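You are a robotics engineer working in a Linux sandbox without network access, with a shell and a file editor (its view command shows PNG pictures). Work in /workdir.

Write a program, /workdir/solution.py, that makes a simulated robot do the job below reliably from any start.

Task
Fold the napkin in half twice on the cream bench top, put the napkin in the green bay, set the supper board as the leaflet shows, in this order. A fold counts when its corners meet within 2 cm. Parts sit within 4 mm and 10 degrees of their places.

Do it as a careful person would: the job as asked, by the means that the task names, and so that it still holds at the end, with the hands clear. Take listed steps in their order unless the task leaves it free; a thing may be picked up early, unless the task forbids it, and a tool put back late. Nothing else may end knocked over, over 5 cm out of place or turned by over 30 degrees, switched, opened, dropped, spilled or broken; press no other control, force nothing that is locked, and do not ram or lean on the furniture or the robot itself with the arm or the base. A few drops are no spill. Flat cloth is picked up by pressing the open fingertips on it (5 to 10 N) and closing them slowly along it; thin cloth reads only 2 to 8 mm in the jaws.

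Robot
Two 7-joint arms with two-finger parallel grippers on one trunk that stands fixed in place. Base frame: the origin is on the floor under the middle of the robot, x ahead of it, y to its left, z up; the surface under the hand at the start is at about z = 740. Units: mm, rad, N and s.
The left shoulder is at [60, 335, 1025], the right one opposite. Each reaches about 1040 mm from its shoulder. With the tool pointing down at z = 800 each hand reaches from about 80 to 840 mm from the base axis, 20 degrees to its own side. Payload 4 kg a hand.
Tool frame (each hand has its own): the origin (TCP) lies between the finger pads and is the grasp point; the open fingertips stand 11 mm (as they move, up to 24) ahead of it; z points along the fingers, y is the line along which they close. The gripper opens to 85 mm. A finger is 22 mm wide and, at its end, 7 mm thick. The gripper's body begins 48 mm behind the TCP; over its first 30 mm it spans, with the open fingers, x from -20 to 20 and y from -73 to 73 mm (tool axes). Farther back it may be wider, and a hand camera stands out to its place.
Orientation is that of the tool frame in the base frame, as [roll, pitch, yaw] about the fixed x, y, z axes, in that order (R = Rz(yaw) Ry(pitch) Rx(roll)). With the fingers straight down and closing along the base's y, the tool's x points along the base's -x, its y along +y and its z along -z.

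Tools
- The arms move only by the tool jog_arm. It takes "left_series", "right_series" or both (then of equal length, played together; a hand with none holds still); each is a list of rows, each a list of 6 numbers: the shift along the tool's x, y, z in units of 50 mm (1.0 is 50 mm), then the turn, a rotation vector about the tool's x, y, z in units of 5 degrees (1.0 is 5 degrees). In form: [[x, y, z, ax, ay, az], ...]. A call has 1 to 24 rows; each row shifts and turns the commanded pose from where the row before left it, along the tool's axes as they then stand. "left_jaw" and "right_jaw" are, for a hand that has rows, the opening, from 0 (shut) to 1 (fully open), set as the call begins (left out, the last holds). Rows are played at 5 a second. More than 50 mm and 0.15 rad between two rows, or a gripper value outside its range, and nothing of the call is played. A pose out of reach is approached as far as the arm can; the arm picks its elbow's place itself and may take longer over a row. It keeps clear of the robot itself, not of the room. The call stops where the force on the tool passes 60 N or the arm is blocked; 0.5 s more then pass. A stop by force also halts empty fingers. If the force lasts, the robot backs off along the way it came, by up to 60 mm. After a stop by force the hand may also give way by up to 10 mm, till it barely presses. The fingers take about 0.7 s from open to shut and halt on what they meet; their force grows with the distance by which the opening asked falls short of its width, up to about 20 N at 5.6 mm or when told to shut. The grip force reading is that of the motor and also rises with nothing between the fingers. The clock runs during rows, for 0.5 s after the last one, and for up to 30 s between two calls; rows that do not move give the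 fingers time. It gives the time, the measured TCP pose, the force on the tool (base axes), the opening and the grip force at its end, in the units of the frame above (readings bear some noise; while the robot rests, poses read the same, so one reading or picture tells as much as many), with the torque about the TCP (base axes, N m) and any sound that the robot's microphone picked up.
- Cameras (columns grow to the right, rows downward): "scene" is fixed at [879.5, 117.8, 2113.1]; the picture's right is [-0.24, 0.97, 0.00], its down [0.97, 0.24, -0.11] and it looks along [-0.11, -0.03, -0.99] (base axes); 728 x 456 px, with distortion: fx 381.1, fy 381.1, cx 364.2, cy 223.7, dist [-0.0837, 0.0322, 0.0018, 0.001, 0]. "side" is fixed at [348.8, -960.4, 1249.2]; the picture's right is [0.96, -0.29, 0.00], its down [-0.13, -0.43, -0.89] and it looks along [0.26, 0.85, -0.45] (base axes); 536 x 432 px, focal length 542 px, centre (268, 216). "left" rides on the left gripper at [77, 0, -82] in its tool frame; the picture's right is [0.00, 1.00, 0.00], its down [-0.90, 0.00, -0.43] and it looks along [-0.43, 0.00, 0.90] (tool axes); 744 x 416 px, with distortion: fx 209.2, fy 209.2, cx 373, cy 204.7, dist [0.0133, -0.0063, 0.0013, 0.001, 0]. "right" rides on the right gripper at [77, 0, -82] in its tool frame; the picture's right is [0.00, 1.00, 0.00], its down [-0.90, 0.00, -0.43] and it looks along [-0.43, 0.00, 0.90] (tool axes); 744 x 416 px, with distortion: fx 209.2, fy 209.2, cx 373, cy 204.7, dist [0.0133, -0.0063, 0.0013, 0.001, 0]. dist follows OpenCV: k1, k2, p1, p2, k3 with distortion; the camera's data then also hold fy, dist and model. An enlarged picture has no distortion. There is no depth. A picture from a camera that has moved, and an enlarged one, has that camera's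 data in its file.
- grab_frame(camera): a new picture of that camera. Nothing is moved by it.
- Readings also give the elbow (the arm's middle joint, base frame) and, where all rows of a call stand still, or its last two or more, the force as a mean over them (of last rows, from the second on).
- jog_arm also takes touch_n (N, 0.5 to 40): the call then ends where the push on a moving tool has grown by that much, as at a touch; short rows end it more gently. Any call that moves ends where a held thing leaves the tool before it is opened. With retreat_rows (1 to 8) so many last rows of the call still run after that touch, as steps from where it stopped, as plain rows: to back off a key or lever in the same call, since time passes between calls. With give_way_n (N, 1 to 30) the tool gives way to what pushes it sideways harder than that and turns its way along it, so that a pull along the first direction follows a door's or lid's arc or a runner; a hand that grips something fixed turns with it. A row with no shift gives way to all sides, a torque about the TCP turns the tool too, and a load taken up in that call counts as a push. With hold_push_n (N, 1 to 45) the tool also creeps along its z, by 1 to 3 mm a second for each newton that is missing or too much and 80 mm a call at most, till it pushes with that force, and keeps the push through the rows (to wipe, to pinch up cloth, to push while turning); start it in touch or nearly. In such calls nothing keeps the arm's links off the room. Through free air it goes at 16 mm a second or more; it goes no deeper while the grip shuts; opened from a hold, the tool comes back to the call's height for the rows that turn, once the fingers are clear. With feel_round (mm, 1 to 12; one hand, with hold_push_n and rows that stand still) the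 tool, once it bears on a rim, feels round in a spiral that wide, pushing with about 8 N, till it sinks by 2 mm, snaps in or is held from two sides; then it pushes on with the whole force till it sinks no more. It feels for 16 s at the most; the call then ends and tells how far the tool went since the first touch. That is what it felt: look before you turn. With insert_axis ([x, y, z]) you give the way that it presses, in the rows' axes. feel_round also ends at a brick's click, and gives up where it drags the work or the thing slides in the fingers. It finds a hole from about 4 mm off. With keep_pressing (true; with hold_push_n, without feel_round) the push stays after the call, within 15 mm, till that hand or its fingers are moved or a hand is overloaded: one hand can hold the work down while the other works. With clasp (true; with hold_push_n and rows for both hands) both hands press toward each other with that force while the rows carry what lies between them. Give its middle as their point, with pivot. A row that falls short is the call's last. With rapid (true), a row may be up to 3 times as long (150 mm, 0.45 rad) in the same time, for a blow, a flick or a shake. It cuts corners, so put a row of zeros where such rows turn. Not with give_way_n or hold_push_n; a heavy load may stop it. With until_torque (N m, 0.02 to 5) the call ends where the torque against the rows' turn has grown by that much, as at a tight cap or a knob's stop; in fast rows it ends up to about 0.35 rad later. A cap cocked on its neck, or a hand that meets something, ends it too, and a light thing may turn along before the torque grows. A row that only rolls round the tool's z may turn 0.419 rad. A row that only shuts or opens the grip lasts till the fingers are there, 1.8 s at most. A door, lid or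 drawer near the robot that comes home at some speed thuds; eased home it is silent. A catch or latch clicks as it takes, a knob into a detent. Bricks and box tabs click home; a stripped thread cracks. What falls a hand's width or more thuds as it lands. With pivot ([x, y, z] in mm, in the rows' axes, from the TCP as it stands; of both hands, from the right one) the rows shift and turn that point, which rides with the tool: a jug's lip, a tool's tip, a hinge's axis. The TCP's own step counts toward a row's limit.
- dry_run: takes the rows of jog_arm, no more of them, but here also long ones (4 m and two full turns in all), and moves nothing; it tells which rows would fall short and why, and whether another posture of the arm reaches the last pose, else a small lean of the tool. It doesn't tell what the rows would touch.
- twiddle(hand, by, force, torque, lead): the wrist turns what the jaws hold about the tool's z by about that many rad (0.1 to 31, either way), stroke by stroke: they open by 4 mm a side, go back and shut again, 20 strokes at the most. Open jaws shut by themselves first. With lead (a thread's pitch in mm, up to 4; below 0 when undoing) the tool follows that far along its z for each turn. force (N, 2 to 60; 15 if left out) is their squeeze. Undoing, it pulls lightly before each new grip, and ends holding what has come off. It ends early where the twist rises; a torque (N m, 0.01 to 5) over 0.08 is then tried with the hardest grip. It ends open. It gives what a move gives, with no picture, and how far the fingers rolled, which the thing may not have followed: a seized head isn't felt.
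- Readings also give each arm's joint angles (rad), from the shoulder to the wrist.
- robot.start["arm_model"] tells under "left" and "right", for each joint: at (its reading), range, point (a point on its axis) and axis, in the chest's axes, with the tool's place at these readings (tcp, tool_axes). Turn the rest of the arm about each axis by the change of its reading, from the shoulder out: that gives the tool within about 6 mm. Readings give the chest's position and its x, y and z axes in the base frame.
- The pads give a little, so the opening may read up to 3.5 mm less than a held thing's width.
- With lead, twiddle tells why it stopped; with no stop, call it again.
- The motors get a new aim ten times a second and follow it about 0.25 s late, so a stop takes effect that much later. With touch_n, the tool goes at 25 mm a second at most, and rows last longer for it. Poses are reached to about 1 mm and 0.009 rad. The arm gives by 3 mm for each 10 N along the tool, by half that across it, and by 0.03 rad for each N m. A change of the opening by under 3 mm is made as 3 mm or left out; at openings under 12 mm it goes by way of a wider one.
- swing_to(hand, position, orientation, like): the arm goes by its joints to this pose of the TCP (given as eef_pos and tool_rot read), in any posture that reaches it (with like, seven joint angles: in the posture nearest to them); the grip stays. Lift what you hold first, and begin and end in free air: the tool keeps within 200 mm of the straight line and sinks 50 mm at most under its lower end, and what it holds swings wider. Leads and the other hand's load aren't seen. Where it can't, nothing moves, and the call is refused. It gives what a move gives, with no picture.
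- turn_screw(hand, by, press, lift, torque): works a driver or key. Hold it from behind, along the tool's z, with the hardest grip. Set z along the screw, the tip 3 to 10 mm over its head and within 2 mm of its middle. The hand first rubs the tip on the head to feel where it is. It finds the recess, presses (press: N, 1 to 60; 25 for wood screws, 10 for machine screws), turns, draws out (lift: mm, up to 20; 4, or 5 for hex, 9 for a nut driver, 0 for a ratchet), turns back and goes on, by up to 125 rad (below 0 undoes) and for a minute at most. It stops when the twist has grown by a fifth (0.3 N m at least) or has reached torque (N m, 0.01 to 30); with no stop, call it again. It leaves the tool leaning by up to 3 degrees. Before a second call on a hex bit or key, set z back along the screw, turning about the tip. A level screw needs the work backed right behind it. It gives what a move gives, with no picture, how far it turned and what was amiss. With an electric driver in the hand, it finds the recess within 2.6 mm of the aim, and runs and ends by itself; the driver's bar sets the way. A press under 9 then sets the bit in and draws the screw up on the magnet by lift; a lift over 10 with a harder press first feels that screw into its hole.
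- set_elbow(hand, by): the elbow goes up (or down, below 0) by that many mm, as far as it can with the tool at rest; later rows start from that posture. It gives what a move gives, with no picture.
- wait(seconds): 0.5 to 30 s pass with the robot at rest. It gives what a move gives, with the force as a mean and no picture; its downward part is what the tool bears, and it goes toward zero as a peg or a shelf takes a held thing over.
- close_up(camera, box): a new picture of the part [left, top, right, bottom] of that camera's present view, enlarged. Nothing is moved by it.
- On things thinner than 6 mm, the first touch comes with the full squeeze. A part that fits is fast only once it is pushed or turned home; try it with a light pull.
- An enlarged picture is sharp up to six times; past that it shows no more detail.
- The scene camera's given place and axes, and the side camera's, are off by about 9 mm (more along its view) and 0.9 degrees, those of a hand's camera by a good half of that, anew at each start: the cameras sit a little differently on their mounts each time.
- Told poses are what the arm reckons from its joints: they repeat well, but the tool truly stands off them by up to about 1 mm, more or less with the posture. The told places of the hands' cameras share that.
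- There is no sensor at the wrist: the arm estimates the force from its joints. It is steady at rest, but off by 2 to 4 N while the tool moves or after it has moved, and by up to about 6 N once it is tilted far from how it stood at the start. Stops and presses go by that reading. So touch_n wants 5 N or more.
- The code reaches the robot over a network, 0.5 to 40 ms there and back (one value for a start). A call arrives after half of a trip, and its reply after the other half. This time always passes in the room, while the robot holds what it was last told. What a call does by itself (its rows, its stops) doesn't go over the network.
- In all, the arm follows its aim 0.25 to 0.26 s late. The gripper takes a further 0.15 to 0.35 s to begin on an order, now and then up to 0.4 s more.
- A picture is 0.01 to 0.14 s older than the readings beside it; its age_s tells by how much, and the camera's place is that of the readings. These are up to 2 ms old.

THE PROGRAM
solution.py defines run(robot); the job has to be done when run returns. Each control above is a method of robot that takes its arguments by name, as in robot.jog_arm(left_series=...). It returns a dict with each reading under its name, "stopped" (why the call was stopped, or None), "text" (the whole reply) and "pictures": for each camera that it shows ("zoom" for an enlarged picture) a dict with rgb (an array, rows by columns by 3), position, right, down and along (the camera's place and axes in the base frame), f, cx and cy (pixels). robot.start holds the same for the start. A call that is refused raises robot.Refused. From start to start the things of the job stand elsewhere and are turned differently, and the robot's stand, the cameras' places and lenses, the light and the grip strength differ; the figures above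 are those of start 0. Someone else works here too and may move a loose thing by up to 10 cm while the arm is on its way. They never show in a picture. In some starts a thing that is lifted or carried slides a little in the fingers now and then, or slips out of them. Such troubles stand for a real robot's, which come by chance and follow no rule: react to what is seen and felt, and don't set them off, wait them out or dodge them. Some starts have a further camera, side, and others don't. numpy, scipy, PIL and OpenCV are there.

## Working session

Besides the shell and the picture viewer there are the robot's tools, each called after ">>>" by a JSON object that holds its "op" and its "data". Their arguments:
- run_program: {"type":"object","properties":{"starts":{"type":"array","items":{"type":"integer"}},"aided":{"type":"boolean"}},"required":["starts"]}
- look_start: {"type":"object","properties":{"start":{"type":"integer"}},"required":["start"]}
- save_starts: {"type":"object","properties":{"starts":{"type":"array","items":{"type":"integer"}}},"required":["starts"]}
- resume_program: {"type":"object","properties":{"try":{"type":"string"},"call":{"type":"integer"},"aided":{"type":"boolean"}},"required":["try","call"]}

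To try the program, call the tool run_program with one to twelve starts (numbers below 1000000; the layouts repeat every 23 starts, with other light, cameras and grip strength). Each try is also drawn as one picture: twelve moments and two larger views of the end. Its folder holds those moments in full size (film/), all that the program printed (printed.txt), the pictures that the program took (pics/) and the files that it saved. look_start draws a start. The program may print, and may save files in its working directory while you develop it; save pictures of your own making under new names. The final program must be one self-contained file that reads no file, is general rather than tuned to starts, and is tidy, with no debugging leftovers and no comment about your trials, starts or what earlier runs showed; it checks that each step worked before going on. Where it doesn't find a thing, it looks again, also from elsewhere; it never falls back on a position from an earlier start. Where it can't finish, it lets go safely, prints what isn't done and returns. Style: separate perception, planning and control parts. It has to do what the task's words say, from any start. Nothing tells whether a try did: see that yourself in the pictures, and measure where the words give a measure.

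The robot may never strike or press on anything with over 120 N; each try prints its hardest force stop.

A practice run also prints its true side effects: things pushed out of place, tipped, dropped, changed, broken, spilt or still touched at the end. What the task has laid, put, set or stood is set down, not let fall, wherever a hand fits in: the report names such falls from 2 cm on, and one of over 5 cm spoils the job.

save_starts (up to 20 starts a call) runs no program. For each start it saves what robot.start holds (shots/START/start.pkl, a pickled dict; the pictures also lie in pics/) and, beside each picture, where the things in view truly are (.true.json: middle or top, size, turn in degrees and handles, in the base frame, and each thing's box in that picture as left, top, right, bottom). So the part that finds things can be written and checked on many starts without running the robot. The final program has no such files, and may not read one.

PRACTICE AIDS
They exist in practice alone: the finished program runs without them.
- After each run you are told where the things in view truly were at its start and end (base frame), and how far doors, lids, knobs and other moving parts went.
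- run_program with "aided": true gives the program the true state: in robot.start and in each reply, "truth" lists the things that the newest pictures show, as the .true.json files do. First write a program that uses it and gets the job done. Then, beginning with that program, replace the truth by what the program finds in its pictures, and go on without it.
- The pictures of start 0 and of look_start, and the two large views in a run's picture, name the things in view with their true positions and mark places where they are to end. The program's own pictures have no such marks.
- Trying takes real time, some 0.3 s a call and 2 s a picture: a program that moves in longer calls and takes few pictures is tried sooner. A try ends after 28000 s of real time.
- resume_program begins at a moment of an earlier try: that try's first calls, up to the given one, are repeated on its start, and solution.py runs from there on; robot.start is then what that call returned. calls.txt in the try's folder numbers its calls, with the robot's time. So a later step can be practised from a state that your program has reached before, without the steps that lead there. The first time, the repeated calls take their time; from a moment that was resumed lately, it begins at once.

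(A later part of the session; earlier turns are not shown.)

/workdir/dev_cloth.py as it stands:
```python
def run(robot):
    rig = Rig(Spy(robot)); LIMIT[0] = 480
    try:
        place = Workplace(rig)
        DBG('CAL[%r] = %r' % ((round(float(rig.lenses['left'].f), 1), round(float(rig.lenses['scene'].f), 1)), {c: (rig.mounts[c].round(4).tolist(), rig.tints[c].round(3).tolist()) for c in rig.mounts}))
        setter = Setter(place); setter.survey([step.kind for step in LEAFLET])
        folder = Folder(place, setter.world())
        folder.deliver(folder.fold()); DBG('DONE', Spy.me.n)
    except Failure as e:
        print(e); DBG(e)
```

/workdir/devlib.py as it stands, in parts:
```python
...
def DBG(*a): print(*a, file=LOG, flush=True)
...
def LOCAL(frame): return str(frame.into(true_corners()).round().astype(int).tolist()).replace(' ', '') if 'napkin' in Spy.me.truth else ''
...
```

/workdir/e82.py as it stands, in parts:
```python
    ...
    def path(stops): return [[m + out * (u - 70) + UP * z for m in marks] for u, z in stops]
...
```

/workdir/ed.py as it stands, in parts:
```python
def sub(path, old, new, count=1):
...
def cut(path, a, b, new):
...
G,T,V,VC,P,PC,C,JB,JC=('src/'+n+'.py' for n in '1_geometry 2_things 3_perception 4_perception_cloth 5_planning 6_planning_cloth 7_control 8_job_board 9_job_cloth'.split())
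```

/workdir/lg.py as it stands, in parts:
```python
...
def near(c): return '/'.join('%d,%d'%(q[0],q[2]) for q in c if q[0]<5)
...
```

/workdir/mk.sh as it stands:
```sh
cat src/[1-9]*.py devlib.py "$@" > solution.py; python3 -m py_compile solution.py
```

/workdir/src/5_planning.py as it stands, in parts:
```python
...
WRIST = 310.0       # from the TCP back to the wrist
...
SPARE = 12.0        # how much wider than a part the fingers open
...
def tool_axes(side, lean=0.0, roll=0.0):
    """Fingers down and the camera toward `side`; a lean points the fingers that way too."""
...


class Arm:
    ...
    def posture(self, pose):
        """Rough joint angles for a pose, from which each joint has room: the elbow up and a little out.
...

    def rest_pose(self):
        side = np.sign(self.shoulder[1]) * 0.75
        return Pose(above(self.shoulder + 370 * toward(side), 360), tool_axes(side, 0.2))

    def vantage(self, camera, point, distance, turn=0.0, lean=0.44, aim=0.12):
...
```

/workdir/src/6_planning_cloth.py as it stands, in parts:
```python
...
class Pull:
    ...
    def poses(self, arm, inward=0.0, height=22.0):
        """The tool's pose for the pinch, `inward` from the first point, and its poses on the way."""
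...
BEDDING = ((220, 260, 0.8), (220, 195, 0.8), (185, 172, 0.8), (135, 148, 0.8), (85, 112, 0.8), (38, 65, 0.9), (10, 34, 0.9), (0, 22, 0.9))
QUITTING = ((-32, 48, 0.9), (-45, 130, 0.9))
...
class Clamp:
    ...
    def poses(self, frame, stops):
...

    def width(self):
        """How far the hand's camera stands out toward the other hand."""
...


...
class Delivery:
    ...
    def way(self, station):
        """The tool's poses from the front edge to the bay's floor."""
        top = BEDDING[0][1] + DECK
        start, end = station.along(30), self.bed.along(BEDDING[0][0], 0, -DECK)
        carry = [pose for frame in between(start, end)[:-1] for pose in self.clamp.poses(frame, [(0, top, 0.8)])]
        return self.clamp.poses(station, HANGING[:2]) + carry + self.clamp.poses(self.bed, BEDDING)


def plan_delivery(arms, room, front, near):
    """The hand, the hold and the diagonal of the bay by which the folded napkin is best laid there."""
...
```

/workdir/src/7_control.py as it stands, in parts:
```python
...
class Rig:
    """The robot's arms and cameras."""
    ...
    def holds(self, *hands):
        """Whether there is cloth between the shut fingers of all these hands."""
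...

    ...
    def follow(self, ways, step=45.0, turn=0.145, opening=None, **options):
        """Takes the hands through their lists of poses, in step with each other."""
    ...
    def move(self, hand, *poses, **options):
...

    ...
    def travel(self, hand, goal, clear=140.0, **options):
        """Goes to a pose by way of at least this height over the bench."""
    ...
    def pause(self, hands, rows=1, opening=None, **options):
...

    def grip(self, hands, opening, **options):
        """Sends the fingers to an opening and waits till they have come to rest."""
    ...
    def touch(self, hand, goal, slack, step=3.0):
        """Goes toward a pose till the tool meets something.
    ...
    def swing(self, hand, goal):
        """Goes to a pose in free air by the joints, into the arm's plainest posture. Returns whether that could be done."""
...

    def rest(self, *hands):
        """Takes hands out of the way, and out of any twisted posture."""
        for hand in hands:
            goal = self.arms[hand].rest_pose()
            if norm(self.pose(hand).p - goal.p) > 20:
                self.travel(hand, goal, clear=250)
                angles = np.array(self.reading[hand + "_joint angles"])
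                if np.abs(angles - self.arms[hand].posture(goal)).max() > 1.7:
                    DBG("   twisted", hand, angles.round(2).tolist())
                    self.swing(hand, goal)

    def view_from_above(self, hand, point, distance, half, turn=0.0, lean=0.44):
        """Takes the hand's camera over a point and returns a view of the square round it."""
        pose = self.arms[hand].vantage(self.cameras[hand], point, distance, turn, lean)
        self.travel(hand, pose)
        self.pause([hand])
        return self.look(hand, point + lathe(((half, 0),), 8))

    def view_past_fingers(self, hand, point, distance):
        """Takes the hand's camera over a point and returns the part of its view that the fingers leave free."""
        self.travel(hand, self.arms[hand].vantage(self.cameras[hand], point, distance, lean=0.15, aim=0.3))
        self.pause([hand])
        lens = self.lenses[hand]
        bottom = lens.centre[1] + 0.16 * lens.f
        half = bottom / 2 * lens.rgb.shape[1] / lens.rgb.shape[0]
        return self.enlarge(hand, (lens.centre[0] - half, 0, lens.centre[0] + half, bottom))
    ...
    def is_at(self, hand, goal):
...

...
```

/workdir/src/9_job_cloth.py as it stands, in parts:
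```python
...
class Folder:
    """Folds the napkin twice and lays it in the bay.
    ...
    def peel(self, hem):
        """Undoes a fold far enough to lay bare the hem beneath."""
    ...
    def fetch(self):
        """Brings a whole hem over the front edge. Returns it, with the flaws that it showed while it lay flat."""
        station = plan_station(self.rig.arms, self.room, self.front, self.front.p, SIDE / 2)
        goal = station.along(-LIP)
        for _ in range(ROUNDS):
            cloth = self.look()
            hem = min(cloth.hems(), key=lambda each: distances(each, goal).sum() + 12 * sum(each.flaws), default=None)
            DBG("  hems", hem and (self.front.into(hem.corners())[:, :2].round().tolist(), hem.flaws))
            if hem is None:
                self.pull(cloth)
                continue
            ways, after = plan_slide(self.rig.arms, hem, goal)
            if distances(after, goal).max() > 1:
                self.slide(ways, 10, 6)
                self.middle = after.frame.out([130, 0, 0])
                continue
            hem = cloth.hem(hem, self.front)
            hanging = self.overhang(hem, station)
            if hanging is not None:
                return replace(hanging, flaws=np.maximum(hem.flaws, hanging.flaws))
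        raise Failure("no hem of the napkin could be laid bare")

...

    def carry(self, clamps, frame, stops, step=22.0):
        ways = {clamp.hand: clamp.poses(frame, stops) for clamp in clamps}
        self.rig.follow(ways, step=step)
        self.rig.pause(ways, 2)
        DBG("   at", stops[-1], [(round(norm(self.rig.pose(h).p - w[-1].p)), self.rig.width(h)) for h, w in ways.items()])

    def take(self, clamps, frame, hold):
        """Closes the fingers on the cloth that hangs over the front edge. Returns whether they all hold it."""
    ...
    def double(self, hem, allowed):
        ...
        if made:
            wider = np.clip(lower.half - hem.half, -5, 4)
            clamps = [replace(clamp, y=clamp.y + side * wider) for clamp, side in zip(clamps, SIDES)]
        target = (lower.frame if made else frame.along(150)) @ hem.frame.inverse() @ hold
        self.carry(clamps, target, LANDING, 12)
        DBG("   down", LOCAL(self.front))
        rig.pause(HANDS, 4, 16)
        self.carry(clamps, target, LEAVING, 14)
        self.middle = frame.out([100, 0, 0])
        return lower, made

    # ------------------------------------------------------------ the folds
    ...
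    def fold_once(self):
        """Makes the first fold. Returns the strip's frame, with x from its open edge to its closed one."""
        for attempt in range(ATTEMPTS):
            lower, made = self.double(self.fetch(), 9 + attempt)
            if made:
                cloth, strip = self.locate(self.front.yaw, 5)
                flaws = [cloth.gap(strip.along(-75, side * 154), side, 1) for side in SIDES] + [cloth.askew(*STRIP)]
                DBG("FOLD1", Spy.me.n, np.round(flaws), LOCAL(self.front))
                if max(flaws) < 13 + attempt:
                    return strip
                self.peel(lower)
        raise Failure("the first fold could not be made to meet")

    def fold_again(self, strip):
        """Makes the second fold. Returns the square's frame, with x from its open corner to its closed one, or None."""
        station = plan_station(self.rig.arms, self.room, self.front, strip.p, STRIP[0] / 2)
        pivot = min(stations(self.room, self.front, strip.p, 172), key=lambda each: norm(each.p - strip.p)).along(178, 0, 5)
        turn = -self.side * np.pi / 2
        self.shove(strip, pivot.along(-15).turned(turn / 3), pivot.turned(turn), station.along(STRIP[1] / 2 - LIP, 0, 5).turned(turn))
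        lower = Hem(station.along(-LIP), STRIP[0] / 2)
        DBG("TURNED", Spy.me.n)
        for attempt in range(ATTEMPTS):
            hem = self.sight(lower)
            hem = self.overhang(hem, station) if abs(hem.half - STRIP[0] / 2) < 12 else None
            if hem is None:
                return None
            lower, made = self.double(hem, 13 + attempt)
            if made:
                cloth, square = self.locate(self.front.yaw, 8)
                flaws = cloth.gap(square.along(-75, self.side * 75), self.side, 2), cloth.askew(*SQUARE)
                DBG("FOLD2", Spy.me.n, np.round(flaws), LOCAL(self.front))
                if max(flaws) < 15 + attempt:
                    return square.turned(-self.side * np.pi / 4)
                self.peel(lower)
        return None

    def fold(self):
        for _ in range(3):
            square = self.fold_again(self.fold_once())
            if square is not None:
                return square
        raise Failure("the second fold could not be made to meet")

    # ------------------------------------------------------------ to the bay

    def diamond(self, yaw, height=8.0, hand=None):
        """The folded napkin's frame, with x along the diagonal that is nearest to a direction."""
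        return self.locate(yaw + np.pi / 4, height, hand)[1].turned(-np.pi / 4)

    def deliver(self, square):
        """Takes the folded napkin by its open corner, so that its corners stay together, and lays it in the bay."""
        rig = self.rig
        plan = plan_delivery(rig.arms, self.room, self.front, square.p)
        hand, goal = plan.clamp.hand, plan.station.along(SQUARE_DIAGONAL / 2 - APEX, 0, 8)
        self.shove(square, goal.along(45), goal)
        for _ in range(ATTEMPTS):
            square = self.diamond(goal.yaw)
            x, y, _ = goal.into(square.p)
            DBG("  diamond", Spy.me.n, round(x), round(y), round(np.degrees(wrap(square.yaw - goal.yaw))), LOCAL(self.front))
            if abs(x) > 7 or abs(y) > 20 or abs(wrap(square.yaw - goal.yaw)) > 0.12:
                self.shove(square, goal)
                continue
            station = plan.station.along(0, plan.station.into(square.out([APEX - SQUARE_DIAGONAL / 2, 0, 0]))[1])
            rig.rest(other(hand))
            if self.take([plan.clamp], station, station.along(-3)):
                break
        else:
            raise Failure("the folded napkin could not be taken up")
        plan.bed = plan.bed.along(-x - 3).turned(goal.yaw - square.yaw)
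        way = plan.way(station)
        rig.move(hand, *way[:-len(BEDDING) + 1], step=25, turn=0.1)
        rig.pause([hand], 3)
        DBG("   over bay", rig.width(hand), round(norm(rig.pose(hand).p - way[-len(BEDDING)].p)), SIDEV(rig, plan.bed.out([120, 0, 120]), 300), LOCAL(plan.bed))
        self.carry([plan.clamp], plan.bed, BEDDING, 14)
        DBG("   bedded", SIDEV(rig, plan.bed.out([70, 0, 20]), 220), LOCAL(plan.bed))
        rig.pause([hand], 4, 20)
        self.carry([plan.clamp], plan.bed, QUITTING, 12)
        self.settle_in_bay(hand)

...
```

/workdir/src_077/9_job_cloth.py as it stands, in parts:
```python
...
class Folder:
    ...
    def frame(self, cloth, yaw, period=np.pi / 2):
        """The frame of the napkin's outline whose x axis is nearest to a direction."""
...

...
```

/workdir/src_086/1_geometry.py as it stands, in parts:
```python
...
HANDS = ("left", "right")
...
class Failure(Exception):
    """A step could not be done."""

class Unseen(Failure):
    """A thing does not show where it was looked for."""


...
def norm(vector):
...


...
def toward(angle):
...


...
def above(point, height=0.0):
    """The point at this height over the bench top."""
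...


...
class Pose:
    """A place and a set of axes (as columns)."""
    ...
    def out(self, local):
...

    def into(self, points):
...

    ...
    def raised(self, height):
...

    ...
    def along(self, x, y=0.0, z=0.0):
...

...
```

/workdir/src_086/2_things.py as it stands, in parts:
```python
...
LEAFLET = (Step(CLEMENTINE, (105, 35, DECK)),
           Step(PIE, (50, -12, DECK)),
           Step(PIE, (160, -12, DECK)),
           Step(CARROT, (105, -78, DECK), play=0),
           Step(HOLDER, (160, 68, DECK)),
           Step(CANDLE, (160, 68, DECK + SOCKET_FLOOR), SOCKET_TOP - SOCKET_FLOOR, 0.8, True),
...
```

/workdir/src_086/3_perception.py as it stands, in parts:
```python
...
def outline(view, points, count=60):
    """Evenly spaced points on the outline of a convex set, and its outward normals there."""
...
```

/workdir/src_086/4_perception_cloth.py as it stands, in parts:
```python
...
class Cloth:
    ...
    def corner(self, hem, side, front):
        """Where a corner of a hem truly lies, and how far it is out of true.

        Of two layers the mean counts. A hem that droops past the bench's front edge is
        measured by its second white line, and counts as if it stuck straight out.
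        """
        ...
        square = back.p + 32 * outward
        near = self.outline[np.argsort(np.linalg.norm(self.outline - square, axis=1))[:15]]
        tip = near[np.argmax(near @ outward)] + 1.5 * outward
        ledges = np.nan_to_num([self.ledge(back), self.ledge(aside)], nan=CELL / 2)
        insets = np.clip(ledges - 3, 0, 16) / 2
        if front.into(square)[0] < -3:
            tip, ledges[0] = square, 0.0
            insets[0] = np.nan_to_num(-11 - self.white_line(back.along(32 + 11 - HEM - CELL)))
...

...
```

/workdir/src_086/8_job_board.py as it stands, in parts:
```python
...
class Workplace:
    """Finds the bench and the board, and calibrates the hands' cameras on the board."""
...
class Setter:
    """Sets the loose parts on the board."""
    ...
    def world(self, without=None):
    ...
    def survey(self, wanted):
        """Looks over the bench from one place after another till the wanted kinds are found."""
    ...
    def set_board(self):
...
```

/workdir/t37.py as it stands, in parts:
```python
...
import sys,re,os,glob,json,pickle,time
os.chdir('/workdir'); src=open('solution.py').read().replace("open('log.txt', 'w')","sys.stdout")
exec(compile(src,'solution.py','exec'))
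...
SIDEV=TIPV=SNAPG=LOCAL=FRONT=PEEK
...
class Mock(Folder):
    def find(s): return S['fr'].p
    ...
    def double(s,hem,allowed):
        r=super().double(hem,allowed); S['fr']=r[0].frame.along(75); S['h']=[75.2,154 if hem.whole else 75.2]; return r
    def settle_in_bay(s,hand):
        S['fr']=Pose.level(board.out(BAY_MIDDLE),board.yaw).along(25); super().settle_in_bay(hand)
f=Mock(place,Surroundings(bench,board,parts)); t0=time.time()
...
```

```bash
cd /workdir && cat ed.py && cp -r src src_088 && cat > /tmp/e1.py <<'EOF'
import sys; sys.path.insert(0,'/workdir')
from ed import *
sub(P, '''    def rest_pose(self):
        side = np.sign(self.shoulder[1]) * 0.75
        return Pose(above(self.shoulder + 370 * toward(side), 360), tool_axes(side, 0.2))
''', '''    def rest_pose(self, lean=0.2):
        """A pose out of the way. The wrist stays where it is for any lean, and is about straight at 1.3."""
        side = np.sign(self.shoulder[1]) * 0.75
        return Pose(above(self.shoulder + 308 * toward(side), 664), tool_axes(side, lean)).along(0, 0, WRIST)
''')
cut(C, '    def rest(self, *hands):', '    def view_from_above', '''    def rest(self, *hands):
        """Takes hands out of the way, and out of any twisted posture."""
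        for hand in hands:
            arm = self.arms[hand]
            goal = arm.rest_pose()
            if norm(self.pose(hand).p - goal.p) > 20:
                self.travel(hand, goal, clear=250)
                angles = np.array(self.reading[hand + "_joint angles"])
                if angles[5] < 0:
                    self.swing(hand, arm.rest_pose(1.3))
                if angles[5] < 0 or np.abs(angles - arm.posture(goal)).max() > 1.7:
                    self.swing(hand, goal)
                    DBG("   twisted", hand, angles.round(2).tolist(), np.round(self.reading[hand + "_joint angles"], 2).tolist())

    def stand_down(self):
        """Sets down whatever the hands hold, and takes them out of the way."""
        for hand in HANDS:
            if self.holds(hand) and self.reading[hand + "_grasp_force"] > 2:
                pose = self.pose(hand)
                self.touch(hand, Pose(above(pose.p, 15), pose.R), 0, step=5)
                self.grip([hand], self.width(hand) + 2 * SPARE)
                self.move(hand, self.pose(hand).raised(120), step=20)
        self.rest(*HANDS)

''')
sub(VC, '''        near = self.outline[np.argsort(np.linalg.norm(self.outline - square, axis=1))[:15]]
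        tip = near[np.argmax(near @ outward)] + 1.5 * outward
''', '''        near = self.outline[np.argsort(np.linalg.norm(self.outline - square, axis=1))]
        tip = near[np.argmax(near[:15] @ outward)] + 1.5 * outward
''')
sub(VC, "        if front.into(square)[0] < -3:\n", "        if front.into(near[:70])[:, 0].min() < -4:\n")
sub(JC, '''    def carry(self, clamps, frame, stops, step=22.0):
        ways = {clamp.hand: clamp.poses(frame, stops) for clamp in clamps}
        self.rig.follow(ways, step=step)
        self.rig.pause(ways, 2)
''', '''    def carry(self, clamps, frame, stops, step=22.0):
        """Takes the hands through stops in a frame. Returns whether they all got to the last."""
        ways = {clamp.hand: clamp.poses(frame, stops) for clamp in clamps}
        self.rig.follow(ways, step=step)
        self.rig.pause(ways, 2)
''')
sub(JC, '''self.rig.width(h)) for h, w in ways.items()])
''', '''self.rig.width(h)) for h, w in ways.items()])
        return all(self.rig.is_at(hand, way[-1]) for hand, way in ways.items())
''')
sub(JC, '''        self.middle = frame.out([100, 0, 0])
        return lower, made
''', '''        rig.rest(*self.hands)
        self.middle = frame.out([100, 0, 0])
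        return lower, made
''')
sub(JC, "if max(flaws) < 13 + attempt:", "if max(flaws) < 19 + attempt:")
sub(JC, "if max(flaws) < 15 + attempt:", "if max(flaws) < 21 + attempt:")
cut(JC, "        way = plan.way(station)\n", "    def settle_in_bay", '''        rig.move(hand, *plan.way(station), step=25, turn=0.1)
        self.bed(plan)
        self.settle_in_bay(hand)

    def bed(self, plan):
        """Lays the napkin, which hangs over the bay, down in it."""
        rig, clamp = self.rig, plan.clamp
        top = clamp.poses(plan.bed, BEDDING[:1])[0]
        for _ in range(2):
            rig.pause([clamp.hand], 3)
            DBG("   over bay", rig.width(clamp.hand), round(norm(rig.pose(clamp.hand).p - top.p)), SIDEV(rig, plan.bed.out([120, 0, 120]), 300), LOCAL(plan.bed))
            if not rig.holds(clamp.hand):
                raise Unfolded("the napkin slipped out on its way to the bay")
            if rig.is_at(clamp.hand, top) and self.carry([clamp], plan.bed, BEDDING, 14):
                break
            rig.move(clamp.hand, top, step=20)
            rig.swing(clamp.hand, top)
        else:
            raise Failure("the bay is out of reach")
        DBG("   bedded", SIDEV(rig, plan.bed.out([70, 0, 20]), 220), LOCAL(plan.bed))
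        rig.pause([clamp.hand], 4, 20)
        self.carry([clamp], plan.bed, QUITTING, 12)
        rig.rest(clamp.hand)

''')
sub(PC, '''        """The tool's poses from the front edge to the bay's floor."""''', '''        """The tool's poses from the front edge to over the bay."""''')
sub(PC, "self.clamp.poses(self.bed, BEDDING)\n\n\ndef plan_delivery", "self.clamp.poses(self.bed, BEDDING[:1])\n\n\ndef plan_delivery")
sub(G, '''class Unseen(Failure):''', '''class Unfolded(Failure):
    """The napkin has lost its folds."""


class Unseen(Failure):''')
EOF
python3 /tmp/e1.py && sh mk.sh dev_cloth.py && cat t37.py | head -80
```

```text
def sub(path, old, new, count=1):
    s=open(path).read(); assert old in s, (path, old[:50]); open(path,'w').write(s.replace(old,new,count))
def cut(path, a, b, new):
    s=open(path).read(); i=s.index(a); j=s.index(b,i) if b else len(s); open(path,'w').write(s[:i]+new+s[j:])
G,T,V,VC,P,PC,C,JB,JC=('src/'+n+'.py' for n in '1_geometry 2_things 3_perception 4_perception_cloth 5_planning 6_planning_cloth 7_control 8_job_board 9_job_cloth'.split())
# mock run of the face-grasp Folder: kinematic robot, ideal cloth.  t37.py start
import sys,re,os,glob,json,pickle,time
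os.chdir('/workdir'); src=open('solution.py').read().replace("open('log.txt', 'w')","sys.stdout")
exec(compile(src,'solution.py','exec'))
from tru import things
def SNAPC(*a): return ''
def PEEK(*a): return ''
SIDEV=TIPV=SNAPG=LOCAL=FRONT=PEEK
true_corners=lambda: np.zeros((4,3))
class Bot:
    Refused=KeyError
    def __init__(s,st): s.start=st; s.r={k:v for k,v in st.items() if k!='pictures'}; s.r['stopped']=None
    def jog_arm(s,**k):
        r=s.r=dict(s.r)
        for h in HANDS:
            if h+'_series' not in k: continue
            P=Pose(np.array(r[h+'_eef_pos'],float),Rotation.from_euler('xyz',r[h+'_tool_rot']).as_matrix())
            for row in k[h+'_series']:
                assert norm(row[:3])<=1.001 and norm(row[3:])*np.radians(5)<=.1501,row
                Q=P@Pose(np.array(row[:3])*50,rot(np.radians(5)*np.array(row[3:])))
                if k.get('touch_n') and Q.out([0,0,22])[2]<TOP+3: break
                P=Q; st=ARMS[h].stretch(P)
                if st>735 or st<250: print('   !! stretch',h,round(st),FR.into(P.p))
            r[h+'_eef_pos']=P.p.tolist(); r[h+'_tool_rot']=Rotation.from_matrix(P.R).as_euler('xyz').tolist()
            if h+'_jaw' in k: r[h+'_width']=max(2.1,85*k[h+'_jaw'])
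        return r
    def swing_to(s,hand,position,orientation,like):
        r=s.r=dict(s.r); r[hand+'_eef_pos']=position; r[hand+'_tool_rot']=orientation; r[hand+'_joint angles']=like; return r
class Fake:
    red,yellow='r','y'
    def sample(s,im,pts):
        l=S['fr'].into(pts)[...,:2]; h=np.array(S['h']); ins=(np.abs(l)<h).all(-1); line=(np.abs(wrap(h-np.abs(l)-HEM,CELL))<2.5).any(-1)&(np.abs(l)<h-8).all(-1)|((np.abs(wrap(h-np.abs(l)-HEM,CELL))<2.5)&(np.abs(l)<h-8)).any(-1)&(np.abs(l)<h-5).all(-1)
        line=((np.abs(wrap(h-np.abs(l)-HEM,CELL))<2.5)&(np.abs(l)<h-8)).any(-1)&(np.abs(l)<h-4).all(-1)
        return np.where(ins&~line,1.,.05).astype(np.float32) if im=='r' else np.where(ins,0.,.2).astype(np.float32)
s=int(sys.argv[1]); T=things(s); g=lambda n:[t for t in T if t['name']==n]
st=pickle.load(open(f'shots/{s}/start.pkl','rb'))
b=g('cream bench top')[0]; bench=Pose.level(b['top'],np.radians(b['yaw']+90)); FR=bench.along(-350)
bd=g('green bay')[0]; board=Pose.level(bd['top'],np.radians(bd['yaw'])); board=board.moved(board.R@[100,0,0])
parts=[Part(k,Pose.level(t['centre'],np.radians(t.get('yaw',0)))) for k in {s.kind for s in LEAFLET} for t in g(k.name)]
class Place: pass
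place=Place(); place.bench,place.board=bench,board; place.rig=Rig(Spy(Bot(st))); ARMS=place.rig.arms
S={'fr':FR.along(300,380).turned(float(sys.argv[2]) if len(sys.argv)>2 else .3),'h':[157,157]}
place.rig.look=lambda *a,**k: Fake()
place.rig.view_past_fingers=lambda hand,point,distance: (place.rig.travel(hand, ARMS[hand].vantage(place.rig.cameras[hand], point, distance, lean=0.15, aim=0.3)),Fake())[1]
class Mock(Folder):
    def find(s): return S['fr'].p
    def locate_front(s): return FR.along(0,FR.into(s.middle)[1])
    def slide(s,ways,*a):
        super().slide(ways,*a); w=list(ways.values())
        if len(w)==2: A,B=(Hem.between(w[0][k].p,w[1][k].p).frame for k in (0,-1))
        else: A,B=w[0][0],w[0][-1]
        q=B@A.inverse()@S['fr']; S['fr']=Pose.level(q.p,q.yaw)
    def lower_hem(s,e):
        S['fr']=e.frame.along(150); S['h']=[150,e.half]; return super().lower_hem(e)
    def double(s,hem,allowed):
        r=super().double(hem,allowed); S['fr']=r[0].frame.along(75); S['h']=[75.2,154 if hem.whole else 75.2]; return r
    def settle_in_bay(s,hand):
        S['fr']=Pose.level(board.out(BAY_MIDDLE),board.yaw).along(25); super().settle_in_bay(hand)
f=Mock(place,Surroundings(bench,board,parts)); t0=time.time()
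f.deliver(f.fold()); print('mock done',round(time.time()-t0))
```

```bash
cd /workdir && cat > /tmp/e2.py <<'EOF'
import sys; sys.path.insert(0,'/workdir')
from ed import *
cut(JC, "    def fold(self):", "    # ------------------------------------------------------------ to the bay", "")
sub(JC, "to its closed one, or None.", "to its closed one.")
sub(JC, '''            if hem is None:
                return None
            lower, made = self.double(hem, 13 + attempt)''', '''            if hem is None:
                break
            lower, made = self.double(hem, 13 + attempt)''')
sub(JC, '''                self.peel(lower)
        return None
''', '''                self.peel(lower)
        raise Unfolded("the second fold could not be made to meet")
''')
s=open(JC).read().rstrip()+'''

    def fold_and_deliver(self):
        for _ in range(3):
            try:
                return self.deliver(self.fold_again(self.fold_once()))
            except Unfolded as mishap:
                reason = str(mishap)
                DBG("the napkin: again", reason)
                self.middle, self.last = self.find(), None
        raise Failure(reason)


def run(robot):
    rig = Rig(robot)
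    try:
        place = Workplace(rig)
        setter = Setter(place)
        setter.survey([step.kind for step in LEAFLET])
        Folder(place, setter.world()).fold_and_deliver()
        setter.set_board()
    except Failure as failure:
        print(f"The job is not done: {failure}.")
    rig.stand_down()


'''
open(JC,'w').write(s)
sub('dev_cloth.py', "folder.deliver(folder.fold())", "folder.fold_and_deliver()")
sub('dev_cloth.py', "480", "560")
sub('t37.py', "f.deliver(f.fold())", "f.fold_and_deliver()")
EOF
python3 /tmp/e2.py && sh mk.sh dev_cloth.py && python3 t37.py 0 | tail -12 | cut -c1-200
```

```text
   shut [(2.1, array([ 0., -0., -0.]), [0.0, 0.0, 0.0])]  
   over bay 2.1 0  
   at (0, 22, 0.9) [(0, 2.1)]
   bedded  
   at (-45, 130, 0.9) [(0, 20.0)]

  in bay 112 [24.5 -0.5] 0 2 2 
  slide {'left': [[240, -474], [240, -450]]}
   press 0.0 [(array([  0.,   0., -10.]), [0.0, 0.0, 0.0], 6)]

  in bay 119 [0.5 1. ] 0 -21 2 
mock done 2
```

>>> {"op": "run_program", "data": {"starts": [0,3,7,11,13,18,5,19,1,20], "aided": true}}

```text
start 0: the program ran to its end; ended at 384 s after 190 calls; force stops 0; side effects: none; picture: runs/089_start0/film.png
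truly, at the start (base frame, mm): napkin middle [689.0, 391.0, 754.0], its own corners [[719.0, 417.0, 740.0], [767.0, 352.0, 741.0], [667.0, 270.0, 744.0], [620.0, 516.0, 741.0]], 35% lying open; cream bench top top [840.0, 130.0, 740.0], turned -90.0 degrees; green bay top [730.0, 60.0, 752.0], turned -90.0 degrees; milk bottle middle [681.0, -400.0, 786.0], turned -165.0 degrees; candle holder middle [556.0, 103.0, 757.0], turned 154.0 degrees; clementine middle [570.0, 15.0, 760.0], turned -110.0 degrees; mince pie middle [563.0, -109.0, 751.0], turned -1.0 degrees; mince pie middle [565.0, -211.0, 751.0], turned -168.0 degrees; candle middle [641.0, -319.0, 766.0], turned 61.0 degrees; candle ring middle [579.0, 197.0, 744.0], turned -71.0 degrees; carrot middle [768.0, -303.0, 749.0], turned 20.0 degrees; candle rest middle [555.0, -290.0, 748.0], turned -90.0 degrees; supper board middle [730.0, -40.0, 753.0], turned -90.0 degrees
truly, at the end (base frame, mm): napkin middle [722.0, 55.0, 755.0], its own corners [[652.0, -24.0, 756.0], [655.0, -24.0, 757.0], [647.0, -21.0, 753.0], [650.0, -28.0, 755.0]], 26% lying open; cream bench top top [840.0, 130.0, 740.0], turned -90.0 degrees; green bay top [730.0, 60.0, 752.0], turned -90.0 degrees; milk bottle middle [681.0, -400.0, 786.0], turned -165.0 degrees; candle holder middle [556.0, 103.0, 757.0], turned 154.0 degrees; clementine middle [570.0, 15.0, 760.0], turned -110.0 degrees; mince pie middle [563.0, -109.0, 751.0], turned -1.0 degrees; mince pie middle [565.0, -211.0, 751.0], turned -168.0 degrees; candle middle [641.0, -319.0, 766.0], turned 61.0 degrees; candle ring middle [579.0, 197.0, 744.0], turned -71.0 degrees; carrot middle [768.0, -303.0, 749.0], turned 20.0 degrees; supper board middle [730.0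, -40.0, 753.0], turned -90.0 degrees; leaflet middle [1025.0, -108.0, 873.0], turned -98.0 degrees

start 3: the program ran to its end; ended at 562 s after 274 calls; force stops 0; side effects: none; picture: runs/089_start3/film.png
truly, at the start (base frame, mm): napkin middle [642.0, 238.0, 754.0], its own corners [[662.0, 276.0, 741.0], [729.0, 235.0, 741.0], [664.0, 151.0, 741.0], [513.0, 302.0, 741.0]], 36% lying open; cream bench top top [840.0, -20.0, 740.0], turned -90.0 degrees; green bay top [730.0, -90.0, 752.0], turned -90.0 degrees; milk bottle middle [767.0, -539.0, 786.0], turned 11.0 degrees; candle holder middle [565.0, 82.0, 757.0], turned 68.0 degrees; clementine middle [542.0, -185.0, 760.0], turned -102.0 degrees; mince pie middle [561.0, -258.0, 751.0], turned -92.0 degrees; mince pie middle [555.0, -371.0, 751.0], turned -87.0 degrees; candle middle [657.0, -518.0, 766.0], turned 120.0 degrees; candle ring middle [580.0, -13.0, 744.0], turned -16.0 degrees; carrot middle [715.0, -464.0, 749.0], turned 7.0 degrees; candle rest middle [555.0, -440.0, 748.0], turned -90.0 degrees; supper board middle [730.0, -190.0, 753.0], turned -90.0 degrees
truly, at the end (base frame, mm): napkin middle [588.0, 331.0, 743.0], its own corners [[628.0, 178.0, 759.0], [473.0, 177.0, 730.0], [477.0, 438.0, 728.0], [632.0, 437.0, 764.0]], 54% lying open; cream bench top top [840.0, -20.0, 740.0], turned -90.0 degrees; green bay top [730.0, -90.0, 752.0], turned -90.0 degrees; milk bottle middle [767.0, -539.0, 786.0], turned 11.0 degrees; candle holder middle [565.0, 82.0, 757.0], turned 68.0 degrees; clementine middle [542.0, -185.0, 760.0], turned -102.0 degrees; mince pie middle [561.0, -258.0, 751.0], turned -92.0 degrees; mince pie middle [555.0, -371.0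, 751.0], turned -87.0 degrees; candle middle [657.0, -518.0, 766.0], turned 120.0 degrees; candle ring middle [580.0, -13.0, 744.0], turned -16.0 degrees; carrot middle [715.0, -464.0, 749.0], turned 7.0 degrees
the dev time limit

start 7: the program ran to its end; ended at 367 s after 165 calls; force stops 0; side effects: none; picture: runs/089_start7/film.png
truly, at the start (base frame, mm): napkin middle [649.0, 192.0, 755.0], its own corners [[659.0, 237.0, 741.0], [735.0, 202.0, 746.0], [721.0, 75.0, 745.0], [511.0, 228.0, 741.0]], 37% lying open; cream bench top top [840.0, -70.0, 740.0], turned -90.0 degrees; green bay top [730.0, -140.0, 752.0], turned -90.0 degrees; milk bottle middle [568.0, -401.0, 786.0], turned -45.0 degrees; candle holder middle [524.0, -99.0, 757.0], turned -80.0 degrees; clementine middle [558.0, -193.0, 760.0], turned 37.0 degrees; mince pie middle [568.0, -293.0, 751.0], turned -105.0 degrees; mince pie middle [590.0, -588.0, 751.0], turned 111.0 degrees; candle middle [855.0, -500.0, 766.0], turned 33.0 degrees; candle ring middle [570.0, -35.0, 744.0], turned -85.0 degrees; carrot middle [712.0, -516.0, 749.0], turned -10.0 degrees; candle rest middle [555.0, -490.0, 748.0], turned -90.0 degrees; supper board middle [730.0, -240.0, 753.0], turned -90.0 degrees
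truly, at the end (base frame, mm): napkin middle [621.0, 242.0, 742.0], its own corners [[674.0, 176.0, 741.0], [471.0, 85.0, 727.0], [468.0, 394.0, 732.0], [781.0, 396.0, 741.0]], 89% lying open; cream bench top top [840.0, -70.0, 740.0], turned -90.0 degrees; green bay top [730.0, -140.0, 752.0], turned -90.0 degrees; milk bottle middle [568.0, -401.0, 786.0], turned -45.0 degrees; candle holder middle [524.0, -99.0, 757.0], turned -80.0 degrees; clementine middle [558.0, -193.0, 760.0], turned 37.0 degrees; mince pie middle [568.0, -293.0, 751.0], turned -105.0 degrees; mince pie middle [590.0, -588.0, 751.0], turned 111.0 degrees; candle middle [855.0, -500.0, 766.0], turned 33.0 degrees; candle ring middle [570.0, -35.0, 744.0], turned -85.0 degrees; carrot middle [712.0, -516.0, 749.0], turned -10.0 degrees
the first fold could not be made to meet

start 11: the program ran to its end; ended at 448 s after 218 calls; force stops 0; side effects: none; picture: runs/089_start11/film.png
truly, at the start (base frame, mm): napkin middle [694.0, 276.0, 755.0], its own corners [[724.0, 315.0, 741.0], [779.0, 255.0, 745.0], [718.0, 152.0, 743.0], [599.0, 364.0, 741.0]], 33% lying open; cream bench top top [840.0, 30.0, 740.0], turned -90.0 degrees; green bay top [730.0, -40.0, 752.0], turned -90.0 degrees; milk bottle middle [604.0, -476.0, 786.0], turned 127.0 degrees; candle holder middle [582.0, -57.0, 757.0], turned 175.0 degrees; clementine middle [544.0, -134.0, 760.0], turned -94.0 degrees; mince pie middle [569.0, -215.0, 751.0], turned 65.0 degrees; mince pie middle [552.0, -315.0, 751.0], turned 88.0 degrees; candle middle [772.0, -388.0, 766.0], turned 94.0 degrees; candle ring middle [560.0, 22.0, 744.0], turned 45.0 degrees; carrot middle [710.0, -460.0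, 749.0], turned 9.0 degrees; candle rest middle [555.0, -390.0, 748.0], turned -90.0 degrees; supper board middle [730.0, -140.0, 753.0], turned -90.0 degrees
truly, at the end (base frame, mm): napkin middle [724.0, -31.0, 755.0], its own corners [[643.0, 42.0, 754.0], [647.0, 42.0, 756.0], [649.0, 42.0, 753.0], [649.0, 43.0, 754.0]], 27% lying open; cream bench top top [840.0, 30.0, 740.0], turned -90.0 degrees; green bay top [730.0, -40.0, 752.0], turned -90.0 degrees; milk bottle middle [604.0, -476.0, 786.0], turned 127.0 degrees; candle holder middle [582.0, -57.0, 757.0], turned 175.0 degrees; clementine middle [544.0, -134.0, 760.0], turned -94.0 degrees; mince pie middle [569.0, -215.0, 751.0], turned 65.0 degrees; mince pie middle [552.0, -315.0, 751.0], turned 88.0 degrees; candle middle [772.0, -388.0, 766.0], turned 94.0 degrees; candle ring middle [560.0, 22.0, 744.0], turned 45.0 degrees; carrot middle [710.0, -460.0, 749.0], turned 9.0 degrees; supper board middle [730.0, -140.0, 753.0], turned -90.0 degrees; leaflet middle [994.0, -155.0, 873.0], turned -86.0 degrees; candle rest middle [555.0, -390.0, 748.0], turned -90.0 degrees

start 13: the program ran to its end; ended at 561 s after 288 calls; force stops 0; side effects: napkin is still touched; picture: runs/089_start13/film.png
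truly, at the start (base frame, mm): napkin middle [662.0, 179.0, 755.0], its own corners [[688.0, 211.0, 741.0], [744.0, 184.0, 755.0], [686.0, 71.0, 741.0], [555.0, 270.0, 741.0]], 36% lying open; cream bench top top [840.0, -20.0, 740.0], turned -90.0 degrees; green bay top [730.0, -90.0, 752.0], turned -90.0 degrees; milk bottle middle [762.0, -494.0, 786.0], turned 173.0 degrees; candle holder middle [526.0, -106.0, 757.0], turned 55.0 degrees; clementine middle [568.0, -190.0, 760.0], turned 46.0 degrees; mince pie middle [555.0, -358.0, 751.0], turned 1.0 degrees; mince pie middle [650.0, -544.0, 751.0], turned 27.0 degrees; candle middle [574.0, -266.0, 766.0], turned 143.0 degrees; candle ring middle [516.0, 31.0, 744.0], turned 169.0 degrees; carrot middle [649.0, -446.0, 749.0], turned -3.0 degrees; candle rest middle [555.0, -440.0, 748.0], turned -90.0 degrees; supper board middle [730.0, -190.0, 753.0], turned -90.0 degrees
truly, at the end (base frame, mm): napkin middle [584.0, 311.0, 742.0], its own corners [[679.0, 157.0, 741.0], [514.0, 204.0, 742.0], [463.0, 466.0, 743.0], [674.0, 469.0, 741.0]], 65% lying open; cream bench top top [840.0, -20.0, 740.0], turned -90.0 degrees; green bay top [730.0, -90.0, 752.0], turned -90.0 degrees; milk bottle middle [762.0, -494.0, 786.0], turned 173.0 degrees; candle holder middle [526.0, -106.0, 757.0], turned 55.0 degrees; clementine middle [568.0, -190.0, 760.0], turned 46.0 degrees; mince pie middle [555.0, -358.0, 751.0], turned 1.0 degrees; mince pie middle [650.0, -544.0, 751.0], turned 27.0 degrees; candle middle [574.0, -266.0, 766.0], turned 143.0 degrees; candle ring middle [516.0, 31.0, 744.0], turned 169.0 degrees; carrot middle [649.0, -446.0, 749.0], turned -3.0 degrees
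the dev time limit

start 18: the program ran to its end; ended at 466 s after 225 calls; force stops 0; side effects: none; picture: runs/089_start18/film.png
truly, at the start (base frame, mm): napkin middle [682.0, 228.0, 756.0], its own corners [[714.0, 276.0, 741.0], [754.0, 191.0, 743.0], [693.0, 154.0, 741.0], [586.0, 336.0, 741.0]], 33% lying open; cream bench top top [840.0, -70.0, 740.0], turned -90.0 degrees; green bay top [730.0, -140.0, 752.0], turned -90.0 degrees; milk bottle middle [878.0, -549.0, 786.0], turned 5.0 degrees; candle holder middle [545.0, -153.0, 757.0], turned 11.0 degrees; clementine middle [553.0, -233.0, 760.0], turned -90.0 degrees; mince pie middle [537.0, -352.0, 751.0], turned -63.0 degrees; mince pie middle [782.0, -513.0, 751.0], turned 120.0 degrees; candle middle [610.0, -549.0, 766.0], turned -123.0 degrees; candle ring middle [545.0, 40.0, 744.0], turned 165.0 degrees; carrot middle [656.0, -494.0, 749.0], turned 1.0 degrees; candle rest middle [555.0, -490.0, 748.0], turned -90.0 degrees; supper board middle [730.0, -240.0, 753.0], turned -90.0 degrees
truly, at the end (base frame, mm): napkin middle [724.0, -131.0, 754.0], its own corners [[645.0, -60.0, 753.0], [648.0, -62.0, 761.0], [651.0, -54.0, 753.0], [646.0, -55.0, 753.0]], 27% lying open; cream bench top top [840.0, -70.0, 740.0], turned -90.0 degrees; green bay top [730.0, -140.0, 752.0], turned -90.0 degrees; milk bottle middle [878.0, -549.0, 786.0], turned 5.0 degrees; candle holder middle [545.0, -153.0, 757.0], turned 11.0 degrees; clementine middle [553.0, -233.0, 760.0], turned -90.0 degrees; mince pie middle [537.0, -352.0, 751.0], turned -63.0 degrees; mince pie middle [782.0, -513.0, 751.0], turned 120.0 degrees; candle middle [610.0, -549.0, 766.0], turned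 -123.0 degrees; candle ring middle [545.0, 40.0, 744.0], turned 165.0 degrees; carrot middle [656.0, -494.0, 749.0], turned 1.0 degrees; supper board middle [730.0, -240.0, 753.0], turned -90.0 degrees; leaflet middle [997.0, -289.0, 873.0], turned -86.0 degrees; candle rest middle [555.0, -490.0, 748.0], turned -90.0 degrees

start 5: the program ran to its end; ended at 424 s after 216 calls; force stops 0; side effects: none; picture: runs/089_start5/film.png
truly, at the start (base frame, mm): napkin middle [753.0, -354.0, 755.0], its own corners [[804.0, -353.0, 741.0], [780.0, -435.0, 741.0], [687.0, -448.0, 741.0], [738.0, -213.0, 742.0]], 36% lying open; cream bench top top [651.0, -608.0, 740.0], turned -135.0 degrees; green bay top [523.0, -580.0, 752.0], turned -135.0 degrees; milk bottle middle [167.0, -833.0, 786.0], turned 16.0 degrees; candle holder middle [401.0, -449.0, 757.0], turned -133.0 degrees; clementine middle [351.0, -497.0, 760.0], turned -149.0 degrees; mince pie middle [269.0, -593.0, 751.0], turned -19.0 degrees; mince pie middle [109.0, -776.0, 751.0], turned 119.0 degrees; candle middle [243.0, -671.0, 766.0], turned 54.0 degrees; candle ring middle [484.0, -370.0, 744.0], turned 135.0 degrees; carrot middle [304.0, -891.0, 749.0], turned -49.0 degrees; candle rest middle [152.0, -704.0, 748.0], turned -135.0 degrees
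truly, at the end (base frame, mm): napkin middle [523.0, -573.0, 755.0], its own corners [[520.0, -464.0, 767.0], [521.0, -476.0, 752.0], [523.0, -476.0, 763.0], [517.0, -471.0, 765.0]], 27% lying open; cream bench top top [651.0, -608.0, 740.0], turned -135.0 degrees; green bay top [523.0, -580.0, 752.0], turned -135.0 degrees; milk bottle middle [167.0, -833.0, 786.0], turned 16.0 degrees; candle holder middle [401.0, -449.0, 757.0], turned -133.0 degrees; clementine middle [351.0, -497.0, 760.0], turned -149.0 degrees; mince pie middle [269.0, -593.0, 751.0], turned -19.0 degrees; mince pie middle [109.0, -776.0, 751.0], turned 119.0 degrees; candle middle [243.0, -671.0, 766.0], turned 54.0 degrees; candle ring middle [484.0, -370.0, 744.0], turned 135.0 degrees; carrot middle [304.0, -891.0, 749.0], turned -49.0 degrees; supper board middle [453.0, -651.0, 753.0], turned -135.0 degrees; leaflet middle [584.0, -907.0, 873.0], turned -142.0 degrees; candle rest middle [152.0, -704.0, 748.0], turned -135.0 degrees

start 19: the program ran to its end; ended at 562 s after 278 calls; force stops 0; side effects: none; picture: runs/089_start19/film.png
truly, at the start (base frame, mm): napkin middle [673.0, -253.0, 755.0], its own corners [[713.0, -270.0, 741.0], [672.0, -335.0, 744.0], [583.0, -325.0, 741.0], [705.0, -115.0, 743.0]], 33% lying open; cream bench top top [615.0, -573.0, 740.0], turned -135.0 degrees; green bay top [488.0, -544.0, 752.0], turned -135.0 degrees; milk bottle middle [234.0, -914.0, 786.0], turned 90.0 degrees; candle holder middle [387.0, -404.0, 757.0], turned -137.0 degrees; clementine middle [302.0, -497.0, 760.0], turned -101.0 degrees; mince pie middle [97.0, -780.0, 751.0], turned -143.0 degrees; mince pie middle [205.0, -598.0,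 751.0], turned -124.0 degrees; candle middle [335.0, -950.0, 766.0], turned -99.0 degrees; candle ring middle [519.0, -333.0, 744.0], turned 3.0 degrees; carrot middle [244.0, -808.0, 749.0], turned -32.0 degrees; candle rest middle [117.0, -668.0, 748.0], turned -135.0 degrees
truly, at the end (base frame, mm): napkin middle [690.0, -178.0, 742.0], its own corners [[625.0, -279.0, 741.0], [486.0, -179.0, 713.0], [707.0, 40.0, 737.0], [908.0, -203.0, 742.0]], 85% lying open; cream bench top top [615.0, -573.0, 740.0], turned -135.0 degrees; green bay top [488.0, -544.0, 752.0], turned -135.0 degrees; milk bottle middle [234.0, -914.0, 786.0], turned 90.0 degrees; candle holder middle [387.0, -404.0, 757.0], turned -137.0 degrees; clementine middle [302.0, -497.0, 760.0], turned -101.0 degrees; mince pie middle [97.0, -780.0, 751.0], turned -143.0 degrees; mince pie middle [205.0, -598.0, 751.0], turned -124.0 degrees; candle middle [335.0, -950.0, 766.0], turned -99.0 degrees; candle ring middle [519.0, -333.0, 744.0], turned 3.0 degrees; carrot middle [244.0, -808.0, 749.0], turned -32.0 degrees
the dev time limit

start 1: the program ran to its end; ended at 565 s after 307 calls; force stops 0; side effects: napkin is still touched; picture: runs/089_start1/film.png
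truly, at the start (base frame, mm): napkin middle [280.0, 704.0, 754.0], its own corners [[283.0, 758.0, 741.0], [367.0, 730.0, 750.0], [384.0, 621.0, 742.0], [143.0, 700.0, 741.0]], 36% lying open; cream bench top top [573.0, 615.0, 740.0], turned -45.0 degrees; green bay top [545.0, 488.0, 752.0], turned -45.0 degrees; milk bottle middle [797.0, 117.0, 786.0], turned 117.0 degrees; candle holder middle [438.0, 373.0, 757.0], turned 46.0 degrees; clementine middle [485.0, 300.0, 760.0], turned -23.0 degrees; mince pie middle [543.0, 239.0, 751.0], turned -53.0 degrees; mince pie middle [587.0, 159.0, 751.0], turned 54.0 degrees; candle middle [658.0, 185.0, 766.0], turned 51.0 degrees; candle ring middle [358.0, 395.0, 744.0], turned 169.0 degrees; carrot middle [764.0, 202.0, 749.0], turned 40.0 degrees; supper board middle [615.0, 417.0, 753.0], turned -45.0 degrees; candle rest middle [668.0, 117.0, 748.0], turned -45.0 degrees
truly, at the end (base frame, mm): napkin middle [261.0, 635.0, 796.0], its own corners [[150.0, 707.0, 852.0], [145.0, 700.0, 860.0], [338.0, 521.0, 844.0], [318.0, 530.0, 851.0]], 22% lying open; cream bench top top [573.0, 615.0, 740.0], turned -45.0 degrees; green bay top [545.0, 488.0, 752.0], turned -45.0 degrees; milk bottle middle [797.0, 117.0, 786.0], turned 117.0 degrees; candle holder middle [438.0, 373.0, 757.0], turned 46.0 degrees; clementine middle [485.0, 300.0, 760.0], turned -23.0 degrees; mince pie middle [543.0, 239.0, 751.0], turned -53.0 degrees; mince pie middle [587.0, 159.0, 751.0], turned 54.0 degrees; candle middle [658.0, 185.0, 766.0], turned 51.0 degrees; candle ring middle [358.0, 395.0, 744.0], turned 169.0 degrees; carrot middle [764.0, 202.0, 749.0], turned 40.0 degrees; supper board middle [615.0, 417.0,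 753.0], turned -45.0 degrees
the dev time limit

start 20: the program ran to its end; ended at 374 s after 198 calls; force stops 0; side effects: napkin is still touched; picture: runs/089_start20/film.png
truly, at the start (base frame, mm): napkin middle [271.0, 755.0, 755.0], its own corners [[268.0, 787.0, 741.0], [343.0, 790.0, 741.0], [352.0, 726.0, 741.0], [134.0, 715.0, 741.0]], 34% lying open; cream bench top top [538.0, 650.0, 740.0], turned -45.0 degrees; green bay top [509.0, 523.0, 752.0], turned -45.0 degrees; milk bottle middle [853.0, 280.0, 786.0], turned -74.0 degrees; candle holder middle [394.0, 418.0, 757.0], turned -51.0 degrees; clementine middle [457.0, 303.0, 760.0], turned -57.0 degrees; mince pie middle [801.0, 138.0, 751.0], turned -145.0 degrees; mince pie middle [539.0, 239.0, 751.0], turned -28.0 degrees; candle middle [716.0, 117.0, 766.0], turned 134.0 degrees; candle ring middle [382.0, 347.0, 744.0], turned -43.0 degrees; carrot middle [766.0, 202.0, 749.0], turned 48.0 degrees; supper board middle [580.0, 452.0, 753.0], turned -45.0 degrees; candle rest middle [633.0, 152.0, 748.0], turned -45.0 degrees
truly, at the end (base frame, mm): napkin middle [628.0, 532.0, 934.0], its own corners [[589.0, 523.0, 1033.0], [592.0, 525.0, 1030.0], [594.0, 530.0, 1026.0], [590.0, 533.0, 1030.0]], 12% lying open; cream bench top top [538.0, 650.0, 740.0], turned -45.0 degrees; green bay top [509.0, 523.0, 752.0], turned -45.0 degrees; milk bottle middle [853.0, 280.0, 786.0], turned -74.0 degrees; candle holder middle [394.0, 418.0, 757.0], turned -51.0 degrees; clementine middle [457.0, 303.0, 760.0], turned -57.0 degrees; mince pie middle [801.0, 138.0, 751.0], turned -145.0 degrees; mince pie middle [539.0, 239.0, 751.0], turned -28.0 degrees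; candle middle [716.0, 117.0, 766.0], turned 134.0 degrees; candle ring middle [382.0, 347.0, 744.0], turned -43.0 degrees; carrot middle [766.0, 202.0, 749.0], turned 48.0 degrees; supper board middle [580.0, 452.0, 753.0], turned -45.0 degrees; leaflet middle [850.0, 572.0, 873.0], turned -46.0 degrees
the bay is out of reach
```

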